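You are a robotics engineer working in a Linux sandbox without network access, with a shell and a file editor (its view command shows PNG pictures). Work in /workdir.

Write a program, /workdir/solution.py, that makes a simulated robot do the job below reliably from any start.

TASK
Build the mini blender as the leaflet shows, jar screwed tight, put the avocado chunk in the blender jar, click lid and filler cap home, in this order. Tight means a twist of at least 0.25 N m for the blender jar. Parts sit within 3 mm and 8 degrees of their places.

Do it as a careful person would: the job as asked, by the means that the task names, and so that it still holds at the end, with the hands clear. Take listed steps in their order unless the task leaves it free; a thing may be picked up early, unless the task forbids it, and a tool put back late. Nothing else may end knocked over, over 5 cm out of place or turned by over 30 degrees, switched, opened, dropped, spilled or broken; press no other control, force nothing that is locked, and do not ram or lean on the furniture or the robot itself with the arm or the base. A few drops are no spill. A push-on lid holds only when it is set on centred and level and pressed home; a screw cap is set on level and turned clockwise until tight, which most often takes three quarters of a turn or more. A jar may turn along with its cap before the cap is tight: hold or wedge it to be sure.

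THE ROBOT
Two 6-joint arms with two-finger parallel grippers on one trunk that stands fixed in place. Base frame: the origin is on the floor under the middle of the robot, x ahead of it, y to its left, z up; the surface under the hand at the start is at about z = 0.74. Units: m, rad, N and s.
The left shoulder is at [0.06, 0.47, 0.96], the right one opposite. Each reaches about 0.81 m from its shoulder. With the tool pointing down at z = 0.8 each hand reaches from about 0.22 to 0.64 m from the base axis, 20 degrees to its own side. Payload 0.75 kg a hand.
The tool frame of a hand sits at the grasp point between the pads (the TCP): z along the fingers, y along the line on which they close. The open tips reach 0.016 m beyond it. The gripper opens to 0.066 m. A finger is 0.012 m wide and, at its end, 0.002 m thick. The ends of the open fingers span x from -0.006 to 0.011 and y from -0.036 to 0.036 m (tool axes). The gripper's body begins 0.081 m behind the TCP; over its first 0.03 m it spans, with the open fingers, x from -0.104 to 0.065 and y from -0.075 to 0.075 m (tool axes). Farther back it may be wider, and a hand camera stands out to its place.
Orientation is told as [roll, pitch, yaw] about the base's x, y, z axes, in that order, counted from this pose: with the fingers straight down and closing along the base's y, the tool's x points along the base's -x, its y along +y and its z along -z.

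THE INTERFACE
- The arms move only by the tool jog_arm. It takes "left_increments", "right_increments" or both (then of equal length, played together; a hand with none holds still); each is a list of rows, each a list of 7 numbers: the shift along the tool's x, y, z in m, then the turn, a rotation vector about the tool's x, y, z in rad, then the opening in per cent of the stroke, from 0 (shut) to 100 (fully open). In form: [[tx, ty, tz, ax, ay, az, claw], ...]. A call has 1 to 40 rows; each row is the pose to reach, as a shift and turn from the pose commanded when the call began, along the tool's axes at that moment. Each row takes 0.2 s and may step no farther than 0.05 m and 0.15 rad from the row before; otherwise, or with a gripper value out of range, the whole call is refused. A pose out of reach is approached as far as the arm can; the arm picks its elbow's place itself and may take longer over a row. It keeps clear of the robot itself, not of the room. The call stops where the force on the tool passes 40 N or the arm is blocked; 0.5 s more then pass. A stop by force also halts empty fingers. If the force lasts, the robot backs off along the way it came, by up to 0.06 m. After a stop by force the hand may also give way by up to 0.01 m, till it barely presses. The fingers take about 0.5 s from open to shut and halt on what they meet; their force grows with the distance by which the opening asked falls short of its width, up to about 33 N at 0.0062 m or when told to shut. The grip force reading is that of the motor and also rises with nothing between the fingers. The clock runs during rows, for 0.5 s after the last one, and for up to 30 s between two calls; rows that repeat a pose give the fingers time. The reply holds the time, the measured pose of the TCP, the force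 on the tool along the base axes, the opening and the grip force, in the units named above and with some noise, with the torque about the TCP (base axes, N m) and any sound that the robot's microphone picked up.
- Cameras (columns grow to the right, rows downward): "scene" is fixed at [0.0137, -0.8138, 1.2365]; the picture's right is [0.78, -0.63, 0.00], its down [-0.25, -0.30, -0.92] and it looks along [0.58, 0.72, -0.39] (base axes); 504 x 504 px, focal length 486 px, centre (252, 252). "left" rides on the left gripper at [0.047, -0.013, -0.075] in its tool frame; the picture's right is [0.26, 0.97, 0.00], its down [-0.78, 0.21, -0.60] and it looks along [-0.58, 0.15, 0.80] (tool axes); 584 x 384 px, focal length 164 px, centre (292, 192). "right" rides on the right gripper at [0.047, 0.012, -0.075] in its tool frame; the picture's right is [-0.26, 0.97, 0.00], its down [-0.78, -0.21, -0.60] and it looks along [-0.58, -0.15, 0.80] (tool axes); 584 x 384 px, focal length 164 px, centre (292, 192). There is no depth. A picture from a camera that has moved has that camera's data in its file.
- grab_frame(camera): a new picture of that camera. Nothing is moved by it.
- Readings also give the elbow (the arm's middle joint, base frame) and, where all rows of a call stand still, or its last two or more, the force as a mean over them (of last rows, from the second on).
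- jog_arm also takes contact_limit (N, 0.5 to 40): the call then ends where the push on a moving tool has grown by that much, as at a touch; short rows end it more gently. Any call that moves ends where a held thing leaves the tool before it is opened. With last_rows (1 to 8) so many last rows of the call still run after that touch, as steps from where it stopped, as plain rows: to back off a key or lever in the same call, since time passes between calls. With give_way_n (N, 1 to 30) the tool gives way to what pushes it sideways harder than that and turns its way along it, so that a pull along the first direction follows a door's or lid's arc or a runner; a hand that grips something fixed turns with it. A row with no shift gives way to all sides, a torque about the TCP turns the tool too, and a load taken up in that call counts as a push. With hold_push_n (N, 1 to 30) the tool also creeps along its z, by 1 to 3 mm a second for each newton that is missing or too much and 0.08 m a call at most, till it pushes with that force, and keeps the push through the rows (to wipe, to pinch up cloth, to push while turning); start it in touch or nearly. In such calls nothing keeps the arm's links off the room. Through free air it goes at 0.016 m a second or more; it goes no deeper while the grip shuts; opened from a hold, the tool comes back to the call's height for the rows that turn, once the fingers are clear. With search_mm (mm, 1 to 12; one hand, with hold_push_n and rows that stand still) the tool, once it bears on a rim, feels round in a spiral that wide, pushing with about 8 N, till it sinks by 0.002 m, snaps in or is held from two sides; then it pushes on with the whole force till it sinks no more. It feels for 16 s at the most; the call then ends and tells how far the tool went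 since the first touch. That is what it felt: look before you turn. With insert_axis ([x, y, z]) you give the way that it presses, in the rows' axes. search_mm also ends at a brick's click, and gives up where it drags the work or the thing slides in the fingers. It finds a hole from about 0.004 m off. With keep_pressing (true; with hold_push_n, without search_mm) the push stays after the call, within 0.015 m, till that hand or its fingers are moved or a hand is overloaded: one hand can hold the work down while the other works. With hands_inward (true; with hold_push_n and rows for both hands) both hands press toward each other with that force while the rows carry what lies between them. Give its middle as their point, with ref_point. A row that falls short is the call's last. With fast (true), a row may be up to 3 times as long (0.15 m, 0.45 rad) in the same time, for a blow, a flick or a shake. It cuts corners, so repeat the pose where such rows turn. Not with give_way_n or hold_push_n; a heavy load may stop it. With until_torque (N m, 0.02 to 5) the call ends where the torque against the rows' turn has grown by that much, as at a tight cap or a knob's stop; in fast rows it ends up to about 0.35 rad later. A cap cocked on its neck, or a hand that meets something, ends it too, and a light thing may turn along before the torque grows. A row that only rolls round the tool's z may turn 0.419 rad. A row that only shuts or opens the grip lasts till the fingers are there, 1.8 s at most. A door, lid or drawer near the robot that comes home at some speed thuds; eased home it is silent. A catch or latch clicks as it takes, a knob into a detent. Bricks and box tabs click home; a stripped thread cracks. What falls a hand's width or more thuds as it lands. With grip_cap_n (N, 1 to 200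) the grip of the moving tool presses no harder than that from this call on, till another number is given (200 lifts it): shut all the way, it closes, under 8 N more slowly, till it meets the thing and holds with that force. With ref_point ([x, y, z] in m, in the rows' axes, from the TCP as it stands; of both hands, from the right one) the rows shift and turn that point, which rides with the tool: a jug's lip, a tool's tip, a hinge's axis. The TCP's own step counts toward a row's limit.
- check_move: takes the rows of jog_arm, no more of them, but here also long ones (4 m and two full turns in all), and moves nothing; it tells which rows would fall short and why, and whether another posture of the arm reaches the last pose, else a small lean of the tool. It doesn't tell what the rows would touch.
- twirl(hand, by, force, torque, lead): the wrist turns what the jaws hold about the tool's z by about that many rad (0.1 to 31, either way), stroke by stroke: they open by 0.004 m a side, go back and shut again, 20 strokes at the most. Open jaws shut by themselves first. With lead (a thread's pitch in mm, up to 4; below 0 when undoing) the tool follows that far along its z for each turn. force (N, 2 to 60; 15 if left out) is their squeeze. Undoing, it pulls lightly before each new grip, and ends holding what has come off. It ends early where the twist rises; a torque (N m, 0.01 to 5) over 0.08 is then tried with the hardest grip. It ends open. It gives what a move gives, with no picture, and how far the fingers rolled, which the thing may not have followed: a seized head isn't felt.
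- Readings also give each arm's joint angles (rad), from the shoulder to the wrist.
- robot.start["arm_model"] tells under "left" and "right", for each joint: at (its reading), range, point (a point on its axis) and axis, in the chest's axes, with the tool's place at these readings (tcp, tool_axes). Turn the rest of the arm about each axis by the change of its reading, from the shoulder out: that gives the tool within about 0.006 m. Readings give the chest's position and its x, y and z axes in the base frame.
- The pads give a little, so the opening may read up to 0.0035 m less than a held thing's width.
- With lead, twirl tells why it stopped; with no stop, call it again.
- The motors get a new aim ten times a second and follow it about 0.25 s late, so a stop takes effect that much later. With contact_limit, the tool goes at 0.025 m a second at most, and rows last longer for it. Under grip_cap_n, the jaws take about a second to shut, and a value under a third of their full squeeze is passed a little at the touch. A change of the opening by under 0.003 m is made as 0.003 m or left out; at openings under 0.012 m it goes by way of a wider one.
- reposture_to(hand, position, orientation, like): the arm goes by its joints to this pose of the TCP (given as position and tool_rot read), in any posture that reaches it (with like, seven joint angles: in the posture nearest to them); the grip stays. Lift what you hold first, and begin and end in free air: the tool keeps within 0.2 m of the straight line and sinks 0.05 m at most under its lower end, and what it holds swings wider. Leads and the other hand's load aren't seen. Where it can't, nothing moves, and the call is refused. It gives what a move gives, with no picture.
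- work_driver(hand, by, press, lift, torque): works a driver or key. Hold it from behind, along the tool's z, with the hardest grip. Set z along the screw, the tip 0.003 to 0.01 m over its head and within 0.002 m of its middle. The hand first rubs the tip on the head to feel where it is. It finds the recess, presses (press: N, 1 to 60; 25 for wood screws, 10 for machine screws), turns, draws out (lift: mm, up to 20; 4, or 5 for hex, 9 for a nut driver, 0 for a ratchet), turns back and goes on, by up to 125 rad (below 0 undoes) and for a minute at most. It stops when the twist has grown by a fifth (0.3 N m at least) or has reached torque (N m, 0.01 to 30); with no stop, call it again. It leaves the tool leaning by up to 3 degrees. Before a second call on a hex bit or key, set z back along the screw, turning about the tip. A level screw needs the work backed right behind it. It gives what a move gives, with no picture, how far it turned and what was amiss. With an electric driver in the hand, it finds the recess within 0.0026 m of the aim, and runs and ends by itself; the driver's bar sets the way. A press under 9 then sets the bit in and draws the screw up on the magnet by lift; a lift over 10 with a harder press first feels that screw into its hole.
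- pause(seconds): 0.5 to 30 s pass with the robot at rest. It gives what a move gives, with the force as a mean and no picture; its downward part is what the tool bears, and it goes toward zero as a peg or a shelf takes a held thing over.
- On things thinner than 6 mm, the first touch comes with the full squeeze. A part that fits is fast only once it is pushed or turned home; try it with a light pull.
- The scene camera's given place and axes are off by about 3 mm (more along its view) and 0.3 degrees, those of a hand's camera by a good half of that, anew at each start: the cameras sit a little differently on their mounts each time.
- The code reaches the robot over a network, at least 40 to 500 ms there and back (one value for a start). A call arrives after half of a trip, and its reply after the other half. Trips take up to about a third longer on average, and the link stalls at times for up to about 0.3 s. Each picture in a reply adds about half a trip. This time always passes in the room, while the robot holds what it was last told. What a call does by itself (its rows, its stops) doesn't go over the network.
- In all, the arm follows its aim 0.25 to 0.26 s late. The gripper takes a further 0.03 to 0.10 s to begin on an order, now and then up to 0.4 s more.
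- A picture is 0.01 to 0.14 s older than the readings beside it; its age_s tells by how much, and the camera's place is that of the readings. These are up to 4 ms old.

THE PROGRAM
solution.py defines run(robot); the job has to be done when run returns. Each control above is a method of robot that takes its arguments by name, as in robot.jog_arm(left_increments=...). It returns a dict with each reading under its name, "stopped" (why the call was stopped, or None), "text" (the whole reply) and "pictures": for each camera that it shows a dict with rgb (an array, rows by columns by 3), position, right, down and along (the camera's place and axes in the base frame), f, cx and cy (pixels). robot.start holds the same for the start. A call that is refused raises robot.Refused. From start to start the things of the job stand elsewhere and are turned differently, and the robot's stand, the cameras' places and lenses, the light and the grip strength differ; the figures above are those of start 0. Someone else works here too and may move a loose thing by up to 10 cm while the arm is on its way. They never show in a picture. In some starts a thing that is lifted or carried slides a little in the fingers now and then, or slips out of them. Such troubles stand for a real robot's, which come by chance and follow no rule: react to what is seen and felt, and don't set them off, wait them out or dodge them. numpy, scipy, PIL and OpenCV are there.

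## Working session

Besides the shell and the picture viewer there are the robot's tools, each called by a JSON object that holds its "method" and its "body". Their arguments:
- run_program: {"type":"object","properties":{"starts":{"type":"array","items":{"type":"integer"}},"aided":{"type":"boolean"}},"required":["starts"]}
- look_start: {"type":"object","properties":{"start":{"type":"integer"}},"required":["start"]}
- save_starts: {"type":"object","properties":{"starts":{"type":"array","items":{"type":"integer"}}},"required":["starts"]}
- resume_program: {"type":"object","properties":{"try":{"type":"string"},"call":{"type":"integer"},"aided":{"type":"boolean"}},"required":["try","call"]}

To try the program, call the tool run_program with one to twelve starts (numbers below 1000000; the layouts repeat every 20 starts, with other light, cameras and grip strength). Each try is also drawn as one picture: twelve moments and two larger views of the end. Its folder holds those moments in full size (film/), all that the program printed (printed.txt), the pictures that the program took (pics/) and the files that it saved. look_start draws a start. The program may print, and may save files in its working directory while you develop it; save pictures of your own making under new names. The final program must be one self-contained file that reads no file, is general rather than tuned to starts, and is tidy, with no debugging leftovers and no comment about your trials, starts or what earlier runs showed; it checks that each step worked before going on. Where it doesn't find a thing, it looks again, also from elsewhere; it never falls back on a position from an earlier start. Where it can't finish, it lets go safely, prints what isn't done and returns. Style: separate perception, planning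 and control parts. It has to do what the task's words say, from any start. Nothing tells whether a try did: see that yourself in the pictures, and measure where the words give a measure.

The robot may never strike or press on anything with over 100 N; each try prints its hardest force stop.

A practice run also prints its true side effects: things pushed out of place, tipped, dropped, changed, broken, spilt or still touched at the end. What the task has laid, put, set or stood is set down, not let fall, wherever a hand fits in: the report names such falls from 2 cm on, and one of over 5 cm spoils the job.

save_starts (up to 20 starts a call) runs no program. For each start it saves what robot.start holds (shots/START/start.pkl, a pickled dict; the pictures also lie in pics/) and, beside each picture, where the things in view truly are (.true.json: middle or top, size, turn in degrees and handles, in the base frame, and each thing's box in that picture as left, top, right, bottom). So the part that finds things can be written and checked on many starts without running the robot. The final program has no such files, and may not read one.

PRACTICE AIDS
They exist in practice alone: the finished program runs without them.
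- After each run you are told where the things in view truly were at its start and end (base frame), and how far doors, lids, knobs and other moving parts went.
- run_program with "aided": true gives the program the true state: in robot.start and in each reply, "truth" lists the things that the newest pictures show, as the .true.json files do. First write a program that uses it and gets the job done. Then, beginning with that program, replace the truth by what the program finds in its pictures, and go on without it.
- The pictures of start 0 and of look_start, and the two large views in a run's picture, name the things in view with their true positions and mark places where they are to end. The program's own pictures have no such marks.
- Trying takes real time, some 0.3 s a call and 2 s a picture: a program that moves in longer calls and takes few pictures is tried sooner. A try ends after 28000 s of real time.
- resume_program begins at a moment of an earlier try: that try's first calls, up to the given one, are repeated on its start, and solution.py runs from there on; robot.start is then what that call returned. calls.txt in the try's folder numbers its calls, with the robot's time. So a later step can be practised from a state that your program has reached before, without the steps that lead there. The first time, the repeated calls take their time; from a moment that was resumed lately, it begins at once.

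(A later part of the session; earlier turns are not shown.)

```bash
cd /workdir && ls src dev runs | head -150 && cat src/g_job.py
```

```text
dev:
build.py
c.py
cal010.pkl
cal010b.pkl
calls.py
ed.py
explib.py
f1.py
f10.py
f11.py
f12.py
f13.py
f14.py
f15.py
f16.py
f2.py
f3.py
f4.py
f5.py
f6.py
f7.py
f8.py
f9.py
fitkp.py
gfit.py
globfit.py
ikfit.py
j.py
js.py
kin.py
lib.py
logs.py
mont.py
n.sh
pc2.py
plan_check.py
r.py
sv.py
trayfit.py
viz.py
w1.py
x1.py
x2.py
x3.py
x4.py
x5.py
x6.py
x7.py
x8.py
x9.py
x_aid.py
x_common.py
x_log.py
x_mech.py
zoom.py

runs:
003_start0
004_start0
005_start2
006_start0
007_start0
007_start17
007_start20
007_start5
008_start0
009_start0
009_start14
010_start0
010_start14
010_start5
011_start5
012_start5
013_start0
014_start0
015_start0
016_start0
017_start0
018_start0
019_start0
020_start0
021_start0
022_start0
023_start0
024_start0
025_start1
025_start2
025_start3
025_start4
026_start4
027_start1
027_start2
027_start4
027_start6
027_start7
027_start9
028_start10
028_start18
028_start2
028_start4
028_start7
028_start9
029_start2
030_start2
031_start2
032_start18
032_start2
032_start4
032_start7
033_start21
033_start23
033_start25
033_start28
033_start31
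033_start33
034_start12
034_start14
034_start15
034_start28
035_start14
036_start14
037_start12
038_start12
039_start14
040_start28
041_start40
041_start41
041_start43
041_start46
041_start48
041_start56
041_start57
041_start59
042_start42
042_start44
042_start45
042_start47
042_start49
042_start50
042_start51
042_start68

src:
a_geometry.py
b_control.py
c_vision.py
d_models.py
e_scene.py
f_plan.py


# ======================================================================================
# The job
# ======================================================================================

# Offsets from a tray's middle (y away from the robot's middle), rolls and tilts (degrees) of the first looks.
SURVEY = [((0.04, 0, 0.19), 0, 0), ((0.07, 0.05, 0.16), 50, 15), ((-0.02, -0.1, 0.2), -60, 0),
          ((-0.08, 0, 0.16), 100, 0), ((0.07, 0, 0.16), -110, 10), ((-0.1, 0.03, 0.2), 0, 30),
          ((-0.05, 0.08, 0.16), 150, 0)]
BLUE_THINGS = [COLLAR, RING, COUPLING, PLATE, KNOB, BEATER]
PINK_THINGS = [JAR, LID, CAP, AVOCADO]
SEEN = 0.3  # the share of its outline that has to show for a thing to count as seen
ATTEMPTS = 5
TIGHT = 0.5  # N m
GLASS_SHIFT = 1.0 * MM  # the jar in the hand is this much nearer to the camera's side than it looks
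# Shifts to try on a seat, outward from the arm and across.
PROBES = np.array([(0, 0), (0, 0), (1.8, 0), (-1.8, 0), (0, 1.8), (0, -1.8), (2.2, 2.2), (2.2, -2.2), (-2.2, 2.2),
                   (-2.2, -2.2), (0, 0)]) * MM


class Hold:
    """A thing in a hand, with its pose in the tool's axes."""

    def __init__(self, arm, part, pose):
        self.arm, self.part, self.origin = arm, part, pose
        self.grip = part.settled(inverse(arm.pose) @ pose)
        self.memorise(arm.look())
        arm.load = part.load

    @property
    def pose(self):
        return self.arm.pose @ self.grip

    @property
    def has_slid(self):
        return np.abs(self.slide) @ (1 / MM, 0.7 / DEG) > 2.6

    def memorise(self, picture):
        self.imprint, self.first, self.slide = Imprint(picture, self.part.model.opaque, self.grip), self.grip, np.zeros(2)

    def measure(self):
        """Takes the thing's pose in the hand from its outline; it has to hang before a plain background."""
        picture = self.arm.look()
        grip, support = measure_pinched(self.part.model, self.grip, self.part.pinch, picture)
        if support > SEEN:
            self.grip = frame((GLASS_SHIFT, 0, 0)) @ grip
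        self.memorise(picture)

    def look(self, touched=False):
        """Takes a picture, follows any slide of the thing in the fingers, and leaves the thing out of the picture."""
        picture = self.arm.look()
        self.slide, motion = measure_slide(self.imprint, picture, self.part.pinch, self.slide,
                                           0.004 if touched else 0.01)
        if self.part.model is not JAR:
            self.grip = motion @ self.first
        for solid in self.part.model.opaque:
            picture.hide(carry(inverse(self.arm.mount) @ self.grip, solid.corners()))
        return picture


class Job:
    """Carries out the steps, checks each, and tries again where one fails."""

    def __init__(self, robot):
        self.robot = robot
        self.arms = [Arm(robot, side) for side in ("left", "right")]
        self.bench = Bench([])
        self.busy = None  # the arm that is not parked
        self.hold = None
        self.wanted = None  # the loose thing that the present step is after

    # ---- getting about

    def passing_heights(self, arm, poses):
        """An empty hand gives the things a wide berth; what is carried stays low."""
        if self.hold is None:
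            return passing_heights(self.bench, poses, hand_points(arm.width), 0.08) + 15 * MM
        points = np.vstack([hand_points(arm.width), carry(self.hold.grip, self.hold.part.model.corners)])
        return passing_heights(self.bench, poses, points, 0.025)

    def park(self, arm):
        self.go(arm, frame(arm.chain.shoulder + (0.27, 0, 0.12), FINGERS_DOWN), 0.95)
        self.busy = None

    def go(self, arm, target, height=0.0):
        if self.busy not in (None, arm):
            self.park(self.busy)
        self.busy = arm
        poses = arm.arc(target, 8 * MM)
        heights = self.passing_heights(arm, poses)
        steep = np.argmax(heights > heights[0] + 15 * MM)
        if self.hold and steep and np.linalg.norm(twist_between(arm.pose, poses[steep - 1])[:2]) > 0.03:
            low = heights[:steep].max()
            arm.travel(arm.aloft(raised(poses[steep - 1], low - poses[steep - 1][2, 3])), low)
            heights = heights[steep:]
        arm.travel(target, max(height, heights.max()))

    def rise(self, arm, height):
        arm.move(arm.aloft(raised(arm.pose, height)), 8 * MM)

    # ---- finding things

    def survey(self):
        """Looks at both trays from several sides, calibrates the arms by them, and notes where things seem to be."""
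        trays = find_trays(View(self.robot.start["pictures"]["scene"]))
        pictures = []
        for arm in self.arms:
            arm.anchor()
            pictures.append(arm.look())
        self.park(self.arms[1])
        for arm, tray, side in zip(self.arms, trays, (1, -1)):
            for offset, roll, tilt in SURVEY:
                pose = outstretched(arm, tray[:3, 3] + np.multiply(offset, (1, side, 1)), side * roll * DEG, tilt * DEG)
                if pose is not None:
                    arm.swing(pose)
                    pictures.append(arm.look())
            self.park(arm)
        for reaches in ((40, 30, 20, 12, 8), (20, 12, 8, 6, 4, 2.5), NARROW):
            trays, support = calibrate(self.arms, pictures, trays, reaches)
        if support < TRAYS[0].sure:
            raise Setback("the trays do not show where they should")
        self.bench = Bench(trays)
        blue, pink = (tray[:3, 3] for tray in trays)
        for centre, models in (((blue + pink) / 2, [BASE]), (pink, PINK_THINGS), (blue, BLUE_THINGS)):
            self.take_stock(models, pictures, centre, 0.25)
        self.bench.lost = {BASE, JAR} - set(self.bench.loose)
        for model in list(self.bench.lost):
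            self.find(model)

    def take_stock(self, models, pictures, centre, radius):
        """Notes where those of the things are that clearly show near the centre."""
        near = [picture for picture in pictures if np.linalg.norm(picture.pose[:2, 3] - centre[:2]) < 0.25]
        for model in models:
            for pose, support in candidates(self.bench, model, near, centre, radius)[:1]:
                if support > model.sure:
                    self.bench.loose[model] = pose
                    self.bench.lost.discard(model)

    def look_over(self, point, height, rolls):
        """Pictures from at least that height above the point, as far as they are within reach."""
        arm = self.hold.arm if self.hold else min(self.arms, key=lambda arm: distance(arm, point))
        if self.hold is None:
            arm.open_wide()
        pictures = []
        for roll in rolls:
            pose = outstretched(arm, np.r_[point[:2], TABLE_Z + height], roll * DEG)
            if pose is not None:
                pose = outstretched(arm, np.r_[point[:2], max(pose[2, 3], *self.passing_heights(arm, [pose]))],
                                    roll * DEG)
            if pose is not None:
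                self.go(arm, pose)
                pictures.append(self.hold.look() if self.hold else arm.look())
        return pictures

    def find(self, model):
        """Looks for a thing, first where it was last believed to be, then ever farther from there."""
        bench = self.bench
        blue, pink = (tray[:3, 3] for tray in bench.trays)
        last = model.middle(bench.loose.pop(model, frame(pink if model in PINK_THINGS else blue)))
        bench.lost.add(model)
        spots = [np.array([x, y, TABLE_Z]) for x in blue[0] + np.array([-0.1, 0.07])
                 for y in np.arange(pink[1] - 0.15, blue[1] + 0.25, 0.15)]
        for spot in [last] + sorted(spots, key=lambda spot: np.linalg.norm(spot - last)):
            pictures = self.look_over(spot, 0.14, (0, 100, -100))
            neighbours = [other for other, pose in bench.loose.items()
                          if other is not BASE and not has_fallen(pose) and np.linalg.norm((pose[:3, 3] - spot)[:2]) < 0.22]
            self.take_stock(neighbours, pictures, spot, 0.12)
            poses = [pose for pose, _ in sift(model, guesses(bench, model, pictures, spot, 0.15), pictures)]
            for _ in range(2):
                if poses and model in bench.lost:
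                    poses = self.confirm(model, poses, pictures)
            if model not in bench.lost:
                return
        raise Setback(f"the {model.name} is not to be found")

    def confirm(self, model, poses, pictures):
        """Looks closely at the first of some likely poses, notes the thing if it is there, and gives those elsewhere."""
        spot = model.middle(poses[0])
        here = [np.linalg.norm((model.middle(pose) - spot)[:2]) < model.radius for pose in poses]
        pictures = self.look_over(spot, 0.1, (-50, 50, 150)) or pictures
        near = [pose for pose, own in zip(poses, here) if own] + guesses(self.bench, model, pictures, spot, 0.02)
        for pose, support in sift(model, near, pictures)[:1]:
            if support > model.sure_at(pose):
                self.bench.loose[model] = pose
                self.bench.lost.discard(model)
        return [pose for pose, own in zip(poses, here) if not own]

    def locate(self, model):
        if model not in self.bench.loose or model in self.bench.lost:
            self.find(model)

    def approach(self, model, plan, hover=22 * MM):
        """Goes above a grasp and looks; plans anew until the thing is seen where the plan has it."""
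        self.wanted = model
        for _ in range(4):
            self.locate(model)
            arm, hand, *rest = plan()
            believed = self.bench.loose[model]
            arm.open_wide()
            self.go(arm, arm.aloft(raised(hand, max(35 * MM, hover + headroom(model, believed, hand)))))
            pose, support = measure(model, believed, [arm.look()], reaches=NARROW if has_fallen(believed) else WIDE)
            if support < model.sure_at(pose):
                self.bench.lost.add(model)
                continue
            self.bench.loose[model] = pose
            change = twist_between(believed, pose)
            if np.linalg.norm(change[:3]) < 6 * MM and abs(change[5]) < 15 * DEG:
                return (arm, pose @ inverse(believed) @ hand, *rest)
        raise Setback(f"the {model.name} is not where it seems to be")

    def watch(self, host, picture, slack=0.0):
        """Brings the poses of the base and of a thing on it up to date, if they differ by more than the slack.

        Tells whether they show.
        """
        base, pose, support, _ = measure_stack(self.bench, host, [picture], reaches=(8, 5, 3, 2, 1.5))
        if support > SEEN and np.linalg.norm(base[:2, 3] - self.bench.loose[BASE][:2, 3]) >= slack:
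            self.bench.loose[BASE], self.bench.sitting[host] = base, pose
        return support > SEEN

    def sight_seat(self, arm, host, lookout, slack=0.0):
        """Measures a host on the base from a lookout, which is a function of where the base is."""
        for _ in range(3):
            planned = lookout()
            self.go(arm, planned)
            if not self.watch(host, self.hold.look() if self.hold else arm.look(), slack):
                self.find(BASE)
            elif np.linalg.norm(lookout()[:3, 3] - planned[:3, 3]) < 9 * MM:
                return
        raise Setback(f"the {host.name} does not show")

    # ---- handling things

    def draw_base(self):
        """Slides the base, held by its housing, to where both arms can work on it from above."""
        place = work_place(self.arms, self.bench)
        if place is None:
            return

        def plan():
            arm, tilt = plan_drag(self.arms, self.bench, place)
            return arm, housing_grasp(self.bench.loose[BASE], tilt)

        arm, hand = self.approach(BASE, plan, -5 * MM)
        place = work_place(self.arms, self.bench)
        if place is None:
            return
        arm.glide(hand, 0.028)
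        arm.set_fingers(0.0)
        if abs(arm.width - 54 * MM) > 5 * MM:
            arm.set_fingers(STROKE)
            raise Setback("the fingers missed the base")
        grip = inverse(arm.pose) @ self.bench.loose[BASE]
        arm.haul(place @ inverse(grip))
        arm.rest()
        self.bench.loose[BASE] = self.bench.standing(arm.pose @ grip)
        arm.set_fingers(STROKE)
        self.rise(arm, 0.07)
        if not self.watch(BASE, arm.look()):
            self.find(BASE)

    def take(self, arm, part, hand):
        pose = self.bench.loose[part.model]
        arm.set_fingers(part.opening)
        if arm.glide(frame(part.run_in * pose[:3, 2]) @ hand, headroom(part.model, pose, hand) + 8 * MM) > 4 * MM:
            raise Setback("something is in the fingers' way")
        if part.run_in:
            arm.move(hand, 4 * MM, free=False)
        arm.set_fingers(part.closing, part.squeeze)
        if not part.load[0] < arm.width < part.width + part.slack:
            arm.set_fingers(part.opening)
            raise Setback("the fingers did not take it cleanly")
        self.hold = Hold(arm, part, self.bench.loose.pop(part.model))
        self.rise(arm, 0.03)
        if part is JAR_PART:
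            self.hold.measure()

    def let_go(self):
        """Opens the fingers, draws them clear of the thing, and gives its pose."""
        arm, part, pose = self.hold.arm, self.hold.part, self.hold.pose
        self.hold = arm.load = None
        arm.rest()
        arm.set_fingers(part.release)
        self.rise(arm, headroom(part.model, pose, arm.pose) + 8 * MM)
        return pose

    def set_down(self, pose):
        hold = self.hold
        hand = pose @ inverse(hold.grip)
        self.go(hold.arm, hold.arm.aloft(raised(hand, 0.03)))
        hold.arm.lower(hand, 15 * MM)
        self.bench.loose[hold.part.model] = self.let_go()

    def rearrange(self, part):
        """Sets a thing down where there is room round it; a fallen one is turned toward upright on the way."""
        arm, hand, kind, place = self.approach(part.model, lambda: plan_setting(self.arms, self.bench, part))
        self.take(arm, kind, hand)
        self.set_down(place)
        self.bench.lost.add(part.model)

    def planned(self, part, plan):
        """The plan for a thing, which is rearranged until it allows one."""
        for _ in range(7):
            self.locate(part.model)
            try:
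                return plan()
            except Awkward:
                self.rearrange(part)
        raise Setback("it does not come to lie so that it can be taken")

    def fetch(self, part, plan):
        """Takes a thing as planned; gives the arm and the rest of the plan."""
        arm, hand, *rest = self.approach(part.model, lambda: self.planned(part, plan))
        self.take(arm, part, hand)
        return arm, *rest

    def insert(self, spin):
        """Carries the held part to its seat and lowers it in; where it is blocked, tries a little to the side."""
        hold = self.hold
        arm, part = hold.arm, hold.part

        def target(shift=(0, 0)):
            seat = part.seat_pose(self.bench)
            offset = turn((0, 0, bearing(arm, seat[:3, 3]))) @ (*shift, 0)
            return frame(offset) @ seat @ upright(0, 0, 0, spin) @ inverse(hold.grip)

        def lookout():
            pose = raised(target(), part.entry + 22 * MM)
            if part.model is LID:
                side = pose[:3, 1] * np.sign(pose[:3, 1] @ (arm.chain.shoulder - pose[:3, 3]))
                pose = frame(0.07 * side * (1, 1, 0)) @ pose
            return arm.aloft(pose)

        self.sight_seat(arm, part.host, lookout, 3 * MM if part.model is JAR else 0.0)
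        if part.model is JAR and hold.has_slid:
            raise Setback("it slid in the fingers")
        for count, shift in enumerate(PROBES):
            if count and part.model not in (JAR, LID):
                arm.move(lookout(), 8 * MM)
                self.watch(part.host, hold.look(touched=True))
            arm.lower(target(shift), part.entry + 9 * MM, hold.grip[:3, 3])
            if self.has_entered():
                return
        sunk = hold.pose[2, 3] - hold.slide[0] - part.seat_pose(self.bench)[2, 3] < part.entered
        if not (part.model is JAR and sunk):  # a jar that has sunk in the fingers may have caught its thread
            raise Setback("it does not go in")

    def has_entered(self):
        """Tells whether the held part, borne by something, is in its seat; a push fit is pushed on first."""
        hold = self.hold
        arm, part, clicks = hold.arm, hold.part, hold.arm.clicks
        seat = part.seat_pose(self.bench)
        hold.look(touched=True)
        height = hold.pose[2, 3] - seat[2, 3]
        if height < -8 * MM:
            raise Setback("its seat is not there")
        if part.model is JAR:
            height -= min(hold.slide[0], 0)
        if part.pad is None or height > part.entered:
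            return height < part.entered
        self.press_until_click(arm, clicks, (10, 15, 20, 25))
        arm.press(5)
        if arm.clicks > clicks:
            return True
        hold.look(touched=True)
        return np.linalg.norm(hold.pose[:2, 3] - seat[:2, 3]) < 4 * MM and lean_of(hold.pose) < 10 * DEG

    def press_until_click(self, arm, clicks, forces):
        for force in forces:
            if arm.clicks > clicks:
                break
            arm.press(force)

    def press_home(self, arm, part, clicks):
        """Presses on top of a push fit with the fingertips, and checks by click and height that it is home."""
        opening, top = part.pad
        seat, axes = part.seat_pose(self.bench), arm.pose[:3, :3]
        tip = seat[:3, 3] + (top + TIP_HALF_WIDTH * abs(axes[2, 0])) * UP
        hand = frame(tip - axes @ TIP, axes)
        arm.set_fingers(opening)
        if -3 * MM < arm.lower(hand, 12 * MM) < part.entry + 3 * MM:
            arm.press(20)
            self.press_until_click(arm, clicks, (26, 31, 36, 44, 52))
            arm.press(5)
        arm.rest()
        self.rise(arm, 0.012)
        if arm.clicks == clicks:
            raise Setback("it does not click home")

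    def inspect(self, arm, part):
        """Tells from above whether the part lies on its seat."""
        model = part.model
        arm.open_wide()
        picture = arm.look()
        base, pose, _, support = measure_stack(self.bench, model, [picture], (1.5 * MM, MM, 2 * DEG))
        seated = np.linalg.norm(pose[:2, 3] - part.seat[:2]) < 3.5 * MM and lean_of(pose) < 7 * DEG
        shows = gleams(picture, carry(base @ pose, 7 * MM * UP), 20 * MM) if model is PLATE else support > 0.85 * model.sure
        if seated and shows:
            self.bench.loose[BASE], self.bench.fitted[model] = base, upright(*part.seat, yaw_of(pose))
        return seated and shows

    # ---- the steps

    def preview(self, part, plan):
        """Measures a seat with the empty hand from where it will fit the part, whose glass would bend the view."""
        arm, hand, spin = self.planned(part, plan)
        hand = upright(0, 0, 10 * MM, spin) @ inverse(self.bench.loose[part.model]) @ hand
        arm.open_wide()
        self.sight_seat(arm, part.host, lambda: arm.aloft(part.seat_pose(self.bench) @ hand))

    def fit(self, part):
        """Takes a part to its seat and makes sure that it is home; one that slips out right above it may be, too."""
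        model, bench = part.model, self.bench
        plan = partial(plan_fitting, self.arms, bench, part)
        if JAR not in bench.fitted:
            self.draw_base()
        if model is JAR:
            self.preview(part, plan)
        arm, spin = self.fetch(part, plan)
        clicks = arm.clicks
        try:
            self.insert(spin)
        except Slip:
            if np.linalg.norm((self.hold.pose - part.seat_pose(bench))[:2, 3]) > 15 * MM:
                raise
        pose = self.let_go()
        bench.fitted[model] = upright(*part.seat, yaw_of(inverse(bench.loose[BASE]) @ pose))
        try:
            if part.pad is not None:
                self.press_home(arm, part, clicks)
            for _ in range(3):
                self.rise(arm, 0.015)
                if self.inspect(arm, part) or part.pad is not None:
                    return
            raise Setback("it is not seen on its seat")
        except Setback:
            if arm.clicks == clicks:
                bench.loose[model] = bench.loose[BASE] @ bench.fitted.pop(model)
                raise

    def mouth(self):
        return carry(self.bench.loose[BASE], np.array([0, 0, self.bench.fitted[JAR][2, 3] + JAR.height]))

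    def tighten(self):
        """Wedges the fingers into the jar's mouth and turns it clockwise, stroke by stroke, until it is tight."""
        arm = min(self.arms, key=lambda arm: mouth_tilt(arm, self.mouth()))
        tilt = mouth_tilt(arm, self.mouth())

        def wedge(roll, lift=0.0):
            axes = tool_axes(bearing(arm, self.mouth()), tilt) @ turn((0, 0, roll))
            return frame(self.mouth() + lift * UP - axes @ (TIP - 11 * MM * UP), axes)

        self.sight_seat(arm, JAR, lambda: arm.aloft(wedge(-2.5, 28 * MM)))
        arm.set_fingers(52 * MM)
        turned, twist, force = 0.0, 0.0, 9.0
        for _ in range(5):
            roll = -2.5
            arm.swing(arm.aloft(wedge(roll, 24 * MM)))
            if arm.lower(wedge(roll, -10 * MM), 28 * MM) < 0:
                raise Setback("the fingers find no hold in the jar")
            arm.press(force)
            start = arm.joints[5]
            while roll < 2.3 and twist < TIGHT:
                step = 0.03 if twist > 0.15 else 0.1 if turned + roll > 4.4 else 0.3
                force = min(force + (twist > 0.15), 22)
                lift = arm.pose[2, 3] - wedge(roll)[2, 3]
                path = arm.path([wedge(roll + share * step, lift) for share in (0.33, 0.67, 1, 1)])
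                arm.play([arm.bear(joints, -force * UP) for joints in path])
                roll, twist = roll + step, arm.twist
            angle = arm.clockwise * (arm.joints[5] - start)
            turned += angle
            self.bench.fitted[JAR] = self.bench.fitted[JAR] @ upright(0, 0, 0, -angle)
            arm.rest()
            arm.set_fingers(42 * MM)
            self.rise(arm, 0.022)
            arm.set_fingers(52 * MM)
            if twist >= TIGHT:
                self.bench.fitted[JAR][2, 3] = TIGHT_SEAT
                self.watch(JAR, arm.look())
                return
        raise Setback("it does not get tight")

    def fill(self):
        """Takes the chunk gently and lets it go as deep in the jar as the fingers fit."""
        part = CHUNK_PART
        arm, = self.fetch(part, lambda: plan_filling(self.arms, self.bench, part, self.mouth()))

        def dip(depth):
            mouth = self.mouth()
            return hand_pose(mouth, bearing(arm, mouth), mouth_tilt(arm, mouth), depth)

        self.sight_seat(arm, JAR, lambda: dip(-20 * MM))
        width, depth = arm.width, 28 * MM
        try:
            depth -= arm.glide(dip(depth), depth + 10 * MM)
        except Slip:
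            depth = 0.0
        self.hold = arm.load = None
        while depth > 0 and arm.width > width - 6 * MM:
            arm.set_fingers(width + 6 * MM, part.squeeze)
            arm.set_fingers(width - 10 * MM, part.squeeze)
            depth -= 7 * MM
            arm.move(dip(depth), 6 * MM, free=False)
        arm.move(dip(-20 * MM), 6 * MM, free=False)
        arm.set_fingers(STROKE)
        picture = arm.look()
        self.watch(JAR, picture)
        if greenness(disc_colours(picture, self.mouth() - 0.07 * UP, 15 * MM)) < 0.25:
            self.bench.loose[AVOCADO] = frame(self.mouth() * (1, 1, 0) + TABLE_Z * UP)
            raise Setback("it is not seen in the jar")

    def recover(self):
        """After a setback: sets down what is held where it was taken, and lifts the hand."""
        hold = self.hold
        if hold and hold.arm.load:
            try:
                self.set_down(hold.origin)
            except Setback as trouble:
                print(f"Setting down the {hold.part.model.name}: {trouble}.")
        if self.hold:
            self.bench.loose[hold.part.model] = self.bench.standing(hold.pose)
            self.hold = hold.arm.load = None
            hold.arm.set_fingers(hold.part.release)
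        if self.wanted in self.bench.loose:
            self.bench.lost.add(self.wanted)
        if self.busy:
            self.busy.anchor()
            self.rise(self.busy, 0.03)

    def attempt(self, name, step):
        for _ in range(ATTEMPTS):
            try:
                if BASE in self.bench.lost:
                    self.find(BASE)
                step()
                return True
            except Setback as trouble:
                print(f"{name}: {trouble}.")
            try:
                self.recover()
            except Setback as trouble:
                print(f"{name}, while recovering: {trouble}.")
        return False

    def steps(self):
        def fitting(part):
            return f"Fit the {part.model.name}", lambda: self.fit(part)

        return [("Look over the table", self.survey), *map(fitting, PARTS), fitting(JAR_PART),
                ("Screw the jar tight", self.tighten), ("Put the avocado chunk in", self.fill), *map(fitting, TOP_PARTS)]

    def work(self):
        steps = self.steps()
        while steps and self.attempt(*steps[0]):
            steps.pop(0)
        if self.busy:
            self.attempt("Clear the hands", lambda: self.park(self.busy))
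        print("Not done: " + "; ".join(name for name, _ in steps) + "." if steps else "The job is done.")


def run(robot):
    Job(robot).work()
```

```bash
cd /workdir && cat src/e_scene.py
```

```text
# ======================================================================================
# Perception: the work place
# ======================================================================================

def level_floor(points):
    return np.full(np.shape(points)[:-1], TABLE_Z)


def find_trays(view):
    """Rough poses of the two trays in the picture of the fixed camera."""
    poses = []
    for model, side in zip(TRAYS, (1, -1)):
        found = search([view], model.marks, np.array([0.45, 0.22 * side]), 0.25, level_floor,
                       np.arange(-45, 46, 3) * DEG, 5 * MM, 1)
        if not found:
            raise Setback(f"the {model.name} is not in sight")
        poses.append(found[0][1])
    return poses


def calibrate(arms, pictures, trays, reaches):
    """Fits joint offsets, camera mounts, the robot's stand and the trays' poses to the trays' and fingers' outlines."""
    own = [0.01, 0.008, 0.008, 0.04, 0.04, 0.06] + [2.5 * MM] * 3 + [0.2 * DEG] * 3
    spreads = own * len(arms) + [8 * MM, 8 * MM, 2 * DEG] * len(trays) + [5 * MM, 0.6 * DEG, 0.6 * DEG]

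    def chain(values, arm):
        stand = nudged(frame(TABLE_Z * UP), np.r_[0, 0, values[-3:], 0]) @ frame(-TABLE_Z * UP)
        return arm.chain.adjusted(stand, values[12 * arms.index(arm):][:6])

    def mount(values, arm):
        return nudged(arm.mount, values[12 * arms.index(arm) + 6:][:6])

    def tray_pose(values, k):
        x, y, yaw = values[12 * len(arms) + 3 * k:][:3]
        return nudged(trays[k], np.array([x, y, 0, 0, 0, yaw]))

    def tray_sighting(picture, k):
        return Sighting(picture, TRAYS[k].shape, lambda values: inverse(
            chain(values, picture.arm).pose(picture.joints) @ mount(values, picture.arm)) @ tray_pose(values, k))

    def finger_sighting(picture):
        return Sighting(picture, finger_strokes(picture.width), lambda values: inverse(mount(values, picture.arm)),
                        masked=False, jitter=(0.1 * MM, 0.02 * DEG))

    sightings = [tray_sighting(picture, k) for picture in pictures for k in range(len(trays))]
    for arm in arms:
        sightings += [finger_sighting(picture) for picture in pictures if picture.arm is arm][:3]
    fit = Fit(sightings, spreads, reaches)
    poses = [tray_pose(fit.values, k) for k in range(len(trays))]
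    for arm in arms:
        arm.chain, arm.mount = chain(fit.values, arm), mount(fit.values, arm)
    for picture in pictures:
        picture.hide_hand()
    return poses, fit.support()


class Bench:
    """Where the trays and the things are believed to be: loose ones in the room, fitted ones on the base."""

    def __init__(self, trays):
        self.trays = trays
        self.loose = {}
        self.fitted = {}  # the seats of the things on the base
        self.sitting = {}  # where on its seat each was last seen
        self.lost = set()  # things that are not where they were

    def things(self):
        base = self.loose.get(BASE)
        fitted = {} if base is None else {model: base @ pose for model, pose in self.fitted.items()}
        return {**self.loose, **fitted}

    def placed(self, but=()):
        """The things and the trays with their poses."""
        return [(model, pose) for model, pose in [*self.things().items(), *zip(TRAYS, self.trays)] if model not in but]

    def room(self, points, but=()):
        """How far each of the points is from the things, up to the margin of a solid."""
        gaps = np.full(points.shape[:-1], Solid.MARGIN)
        for model, pose in self.placed(but):
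            corners = carry(pose, model.corners)
            near = np.all((points > corners.min(0) - Solid.MARGIN) & (points < corners.max(0) + Solid.MARGIN), axis=-1)
            local = carry(inverse(pose), points[near])
            gaps[near] = np.min([gaps[near], *[solid.distance(local) for solid in model.body]], axis=0)
        return gaps

    def is_vacant(self, model, pose):
        """Tells whether the thing can be at that pose without being mistaken for another."""
        middle = model.middle(pose)
        apart = all(np.linalg.norm((other.middle(place) - middle)[:2]) > other.radius + 0.5 * model.radius
                    for other, place in self.placed([model, *TRAYS]))
        return apart and self.room(middle[None], [model, *TRAYS])[0] > 7 * MM

    def tops(self, points, margin, but=()):
        """How high the things reach within the margin of each point."""
        tops = np.full(points.shape[:-1], TABLE_Z)
        for model, pose in self.placed([*but, *TRAYS]):
            for solid in model.body:
                corners = carry(pose, solid.corners())
                centre, radius = cv2.minEnclosingCircle(np.float32(corners[:, :2] / MM))
                near = np.linalg.norm(points[..., :2] / MM - centre, axis=-1) < radius + margin / MM
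                tops[near] = np.maximum(tops[near], corners[:, 2].max())
        return tops

    @property
    def stray_top(self):
        """How high a small or a lost thing, which might stand anywhere, reaches."""
        strays = [model.height for model in (COLLAR, *self.lost)]
        strays += [pose[2, 3] + model.height for model, pose in self.fitted.items() if BASE in self.lost]
        return TRAY_Z + max(strays)

    def inset(self, points):
        """How far inside the rim of a tray the points lie."""
        points = np.asarray(points)[..., :2]
        return np.max([np.min(TRAY_HALF - np.abs((points - tray[:2, 3]) @ tray[:2, :2]), axis=-1)
                       for tray in self.trays], axis=0)

    def beyond(self, points):
        """Which of the points lie at or behind the far ends of the trays."""
        return points[..., 0] > max(tray[0, 3] for tray in self.trays) + TRAY_HALF[0] - 20 * MM

    def floor(self, points):
        return np.where(self.inset(points) > 0, TRAY_Z, TABLE_Z)

    def standing(self, pose):
        """The pose set upright on what is below it."""
        return upright(*pose[:2, 3], self.floor(pose[:3, 3]), yaw_of(pose))


WIDE = (12, 8, 4, 2.5, 1.5)
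NARROW = (6, 4, 2.5, 1.5)


def measure(model, pose, pictures, reaches=NARROW):
    """The pose near the given one that fits the pictures, and the share of the outline that shows there."""
    shape, spreads = model.shape, (3 * MM, 3 * MM, 0.7 * MM, 0.3 * DEG, 0.3 * DEG, (8 if model.period else 0.01) * DEG)
    if has_fallen(pose):
        shape, spreads = model.whole_shape, (3 * MM, 3 * MM, 1.2 * MM, 4 * DEG, 4 * DEG, 8 * DEG)

    def moved(values):
        return frame(values[:3]) @ swung(model.middle(pose), values[3:]) @ pose

    fit = Fit([Sighting(picture, shape, lambda values, view=inverse(picture.pose): view @ moved(values))
               for picture in pictures], spreads, reaches)
    return moved(fit.values), fit.support()


def measure_pinched(model, grip, pinch, picture):
    """The pose, in the tool's axes, of a thing that may have swung about a pinch, and the share of it that shows."""
    def pose(values):
        return swung(pinch, values[3:]) @ grip @ frame(values[:3])

    view = inverse(picture.arm.mount)
    sighting = Sighting(picture, model.shape, lambda values: view @ pose(values), jitter=(0.1 * MM, 0.02 * DEG))
    fit = Fit([sighting], (MM, MM, 0.3 * MM, 2 * DEG, 2 * DEG, 2 * DEG))
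    return pose(fit.values), fit.support()


def measure_slide(imprint, picture, pinch, slide, swing_cost):
    """How far a held thing has sunk in the fingers and swung about their pinch, near what was last believed."""
    down = unit(-picture.tool[2, :3] * (1, 0, 1))
    steps = np.array([(sink, swing) for sink in np.arange(-6, 9.1, 0.5) for swing in range(-12, 13)])
    slides = slide + steps * (MM, DEG)
    motions = [frame(sink * down) @ swung(pinch, (0, swing, 0)) for sink, swing in slides]
    best = np.argmax(imprint.likeness(picture, motions) - np.abs(steps) @ (0.008, swing_cost))
    return slides[best], motions[best]


def measure_stack(bench, model, pictures, play=(0.8 * MM, 0.3 * MM, 0.3 * DEG), reaches=NARROW):
    """Fits the base and a thing that sits on it with some play.

    Gives the base's pose, the thing's pose on it, the share of all outlines that shows, and that of the thing's.
    """
    base, poses = bench.standing(bench.loose[BASE]), {BASE: np.eye(4), **bench.fitted}
    shift, lift, lean = play

    def own_pose(member, values):
        return nudged(poses[member], values[6:]) if member is model and member is not BASE else poses[member]

    def sighting(picture, member):
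        view, back = inverse(picture.pose), inverse(poses[member])
        screens = [Screen(solid, back @ pose) for other, pose in poses.items() if other is not member
                   for solid in other.opaque]
        return Sighting(picture, member.shape, lambda values: view @ nudged(base, values[:6]) @ own_pose(member, values),
                        screens)

    own = [sighting(picture, model) for picture in pictures]
    others = [sighting(picture, member) for picture in pictures for member in (BASE, COLLAR)
              if member in poses and member is not model]
    spreads = [2.5 * MM, 2.5 * MM, MM, 0.2 * DEG, 0.2 * DEG, 1.5 * DEG]
    fit = Fit(own + others, spreads + [shift, shift, lift, lean, lean, (5 if model.period else 0.01) * DEG], reaches)
    return nudged(base, fit.values[:6]), own_pose(model, fit.values), fit.support(), fit.support(own)


def disc_colours(picture, centre, radius):
    """The colours that show on a level disc."""
    steps = np.linspace(-radius, radius, 15)
    offsets = np.array([(x, y, 0) for x in steps for y in steps if np.hypot(x, y) <= radius])
    colours, shown = picture.plan(centre + offsets)
    return colours[shown]


def greenness(colours):
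    return np.sum(colours[:, 1] - colours[:, 2] > 0.2 * colours[:, 1] + 5) / max(len(colours), 75)


def gleams(picture, centre, radius):
    """Tells whether most of a level disc is bright, as bare metal is."""
    bright = 0.5 * np.percentile(picture.rgb.mean(2)[picture.clear > 0], 75)
    colours = disc_colours(picture, centre, radius)
    return np.sum(colours.mean(1) > bright) > len(colours) / 2


def evidence(shape, pose, pictures, slack=1.5):
    return sum(Sighting(picture, shape, None).evidence(inverse(picture.pose) @ pose, slack) for picture in pictures)


def best_turn(shape, pose, pictures, yaws):
    """The pose turned about the thing's axis so that the most of its outline shows."""
    return max((pose @ upright(0, 0, 0, yaw) for yaw in yaws), key=lambda turned: evidence(shape, turned, pictures))


def candidates(bench, model, pictures, centre, radius):
    """Poses near the centre, clear of the other things, at which the thing may stand; best first, with their support."""
    found = []
    for _, pose in search(pictures, model.marks, centre, radius, bench.floor, model.yaws, count=6):
        if bench.is_vacant(model, pose):
            near = sorted(pictures, key=lambda picture: np.linalg.norm(picture.pose[:3, 3] - pose[:3, 3]))[:6]
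            pose, support = measure(model, pose, near)
            if model in (COLLAR, KNOB) and support > 0.7 * model.sure:
                pose, support = measure(model, best_turn(model.shape, pose, near, model.yaws), near)
            found.append((pose, support))
    return sorted(found, key=lambda candidate: -candidate[1])


def guesses(bench, model, pictures, centre, radius):
    """Rough poses near the centre at which the thing may stand or lie."""
    poses = [pose for pose, _ in candidates(bench, model, pictures, centre, radius)[:3]]
    cell = max(MM, 0.05 * model.radius)
    for fall in model.falls:
        marks = trace(model.whole_shape, fall, 5 * cell)
        places = search(pictures, marks, centre, radius, bench.floor, np.arange(0, 360, 12) * DEG, cell, 12)
        places = [place for _, place in places if bench.is_vacant(model, place @ fall)][:1 + int(radius / 0.04)]
        flips = (0, np.pi) if lean_of(fall) < 100 * DEG and model is not JAR else (0,)
        poses += [place @ upright(0, 0, 0, flip) @ fall for place, flip in product(places, flips)]
    return poses


def sift(model, poses, pictures):
    """Those of the guessed poses that fit the pictures fairly, measured and with their support; the likeliest first."""
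    found = []
    for pose in poses:
        pose, support = measure(model, pose, pictures)
        if model in (COUPLING, KNOB, COLLAR) and support > 0.3:
            pose = best_turn(model.whole_shape, pose, pictures, np.arange(0, model.period or 60 * DEG, 10 * DEG))
            pose, support = measure(model, pose, pictures)
        if support > 0.7 * model.sure_at(pose):
            found.append((evidence(model.whole_shape, pose, pictures, 0.8) * (1 if has_fallen(pose) else 1.25),
                          pose, support))
    return [entry[1:] for entry in sorted(found, key=lambda entry: -entry[0])]
```

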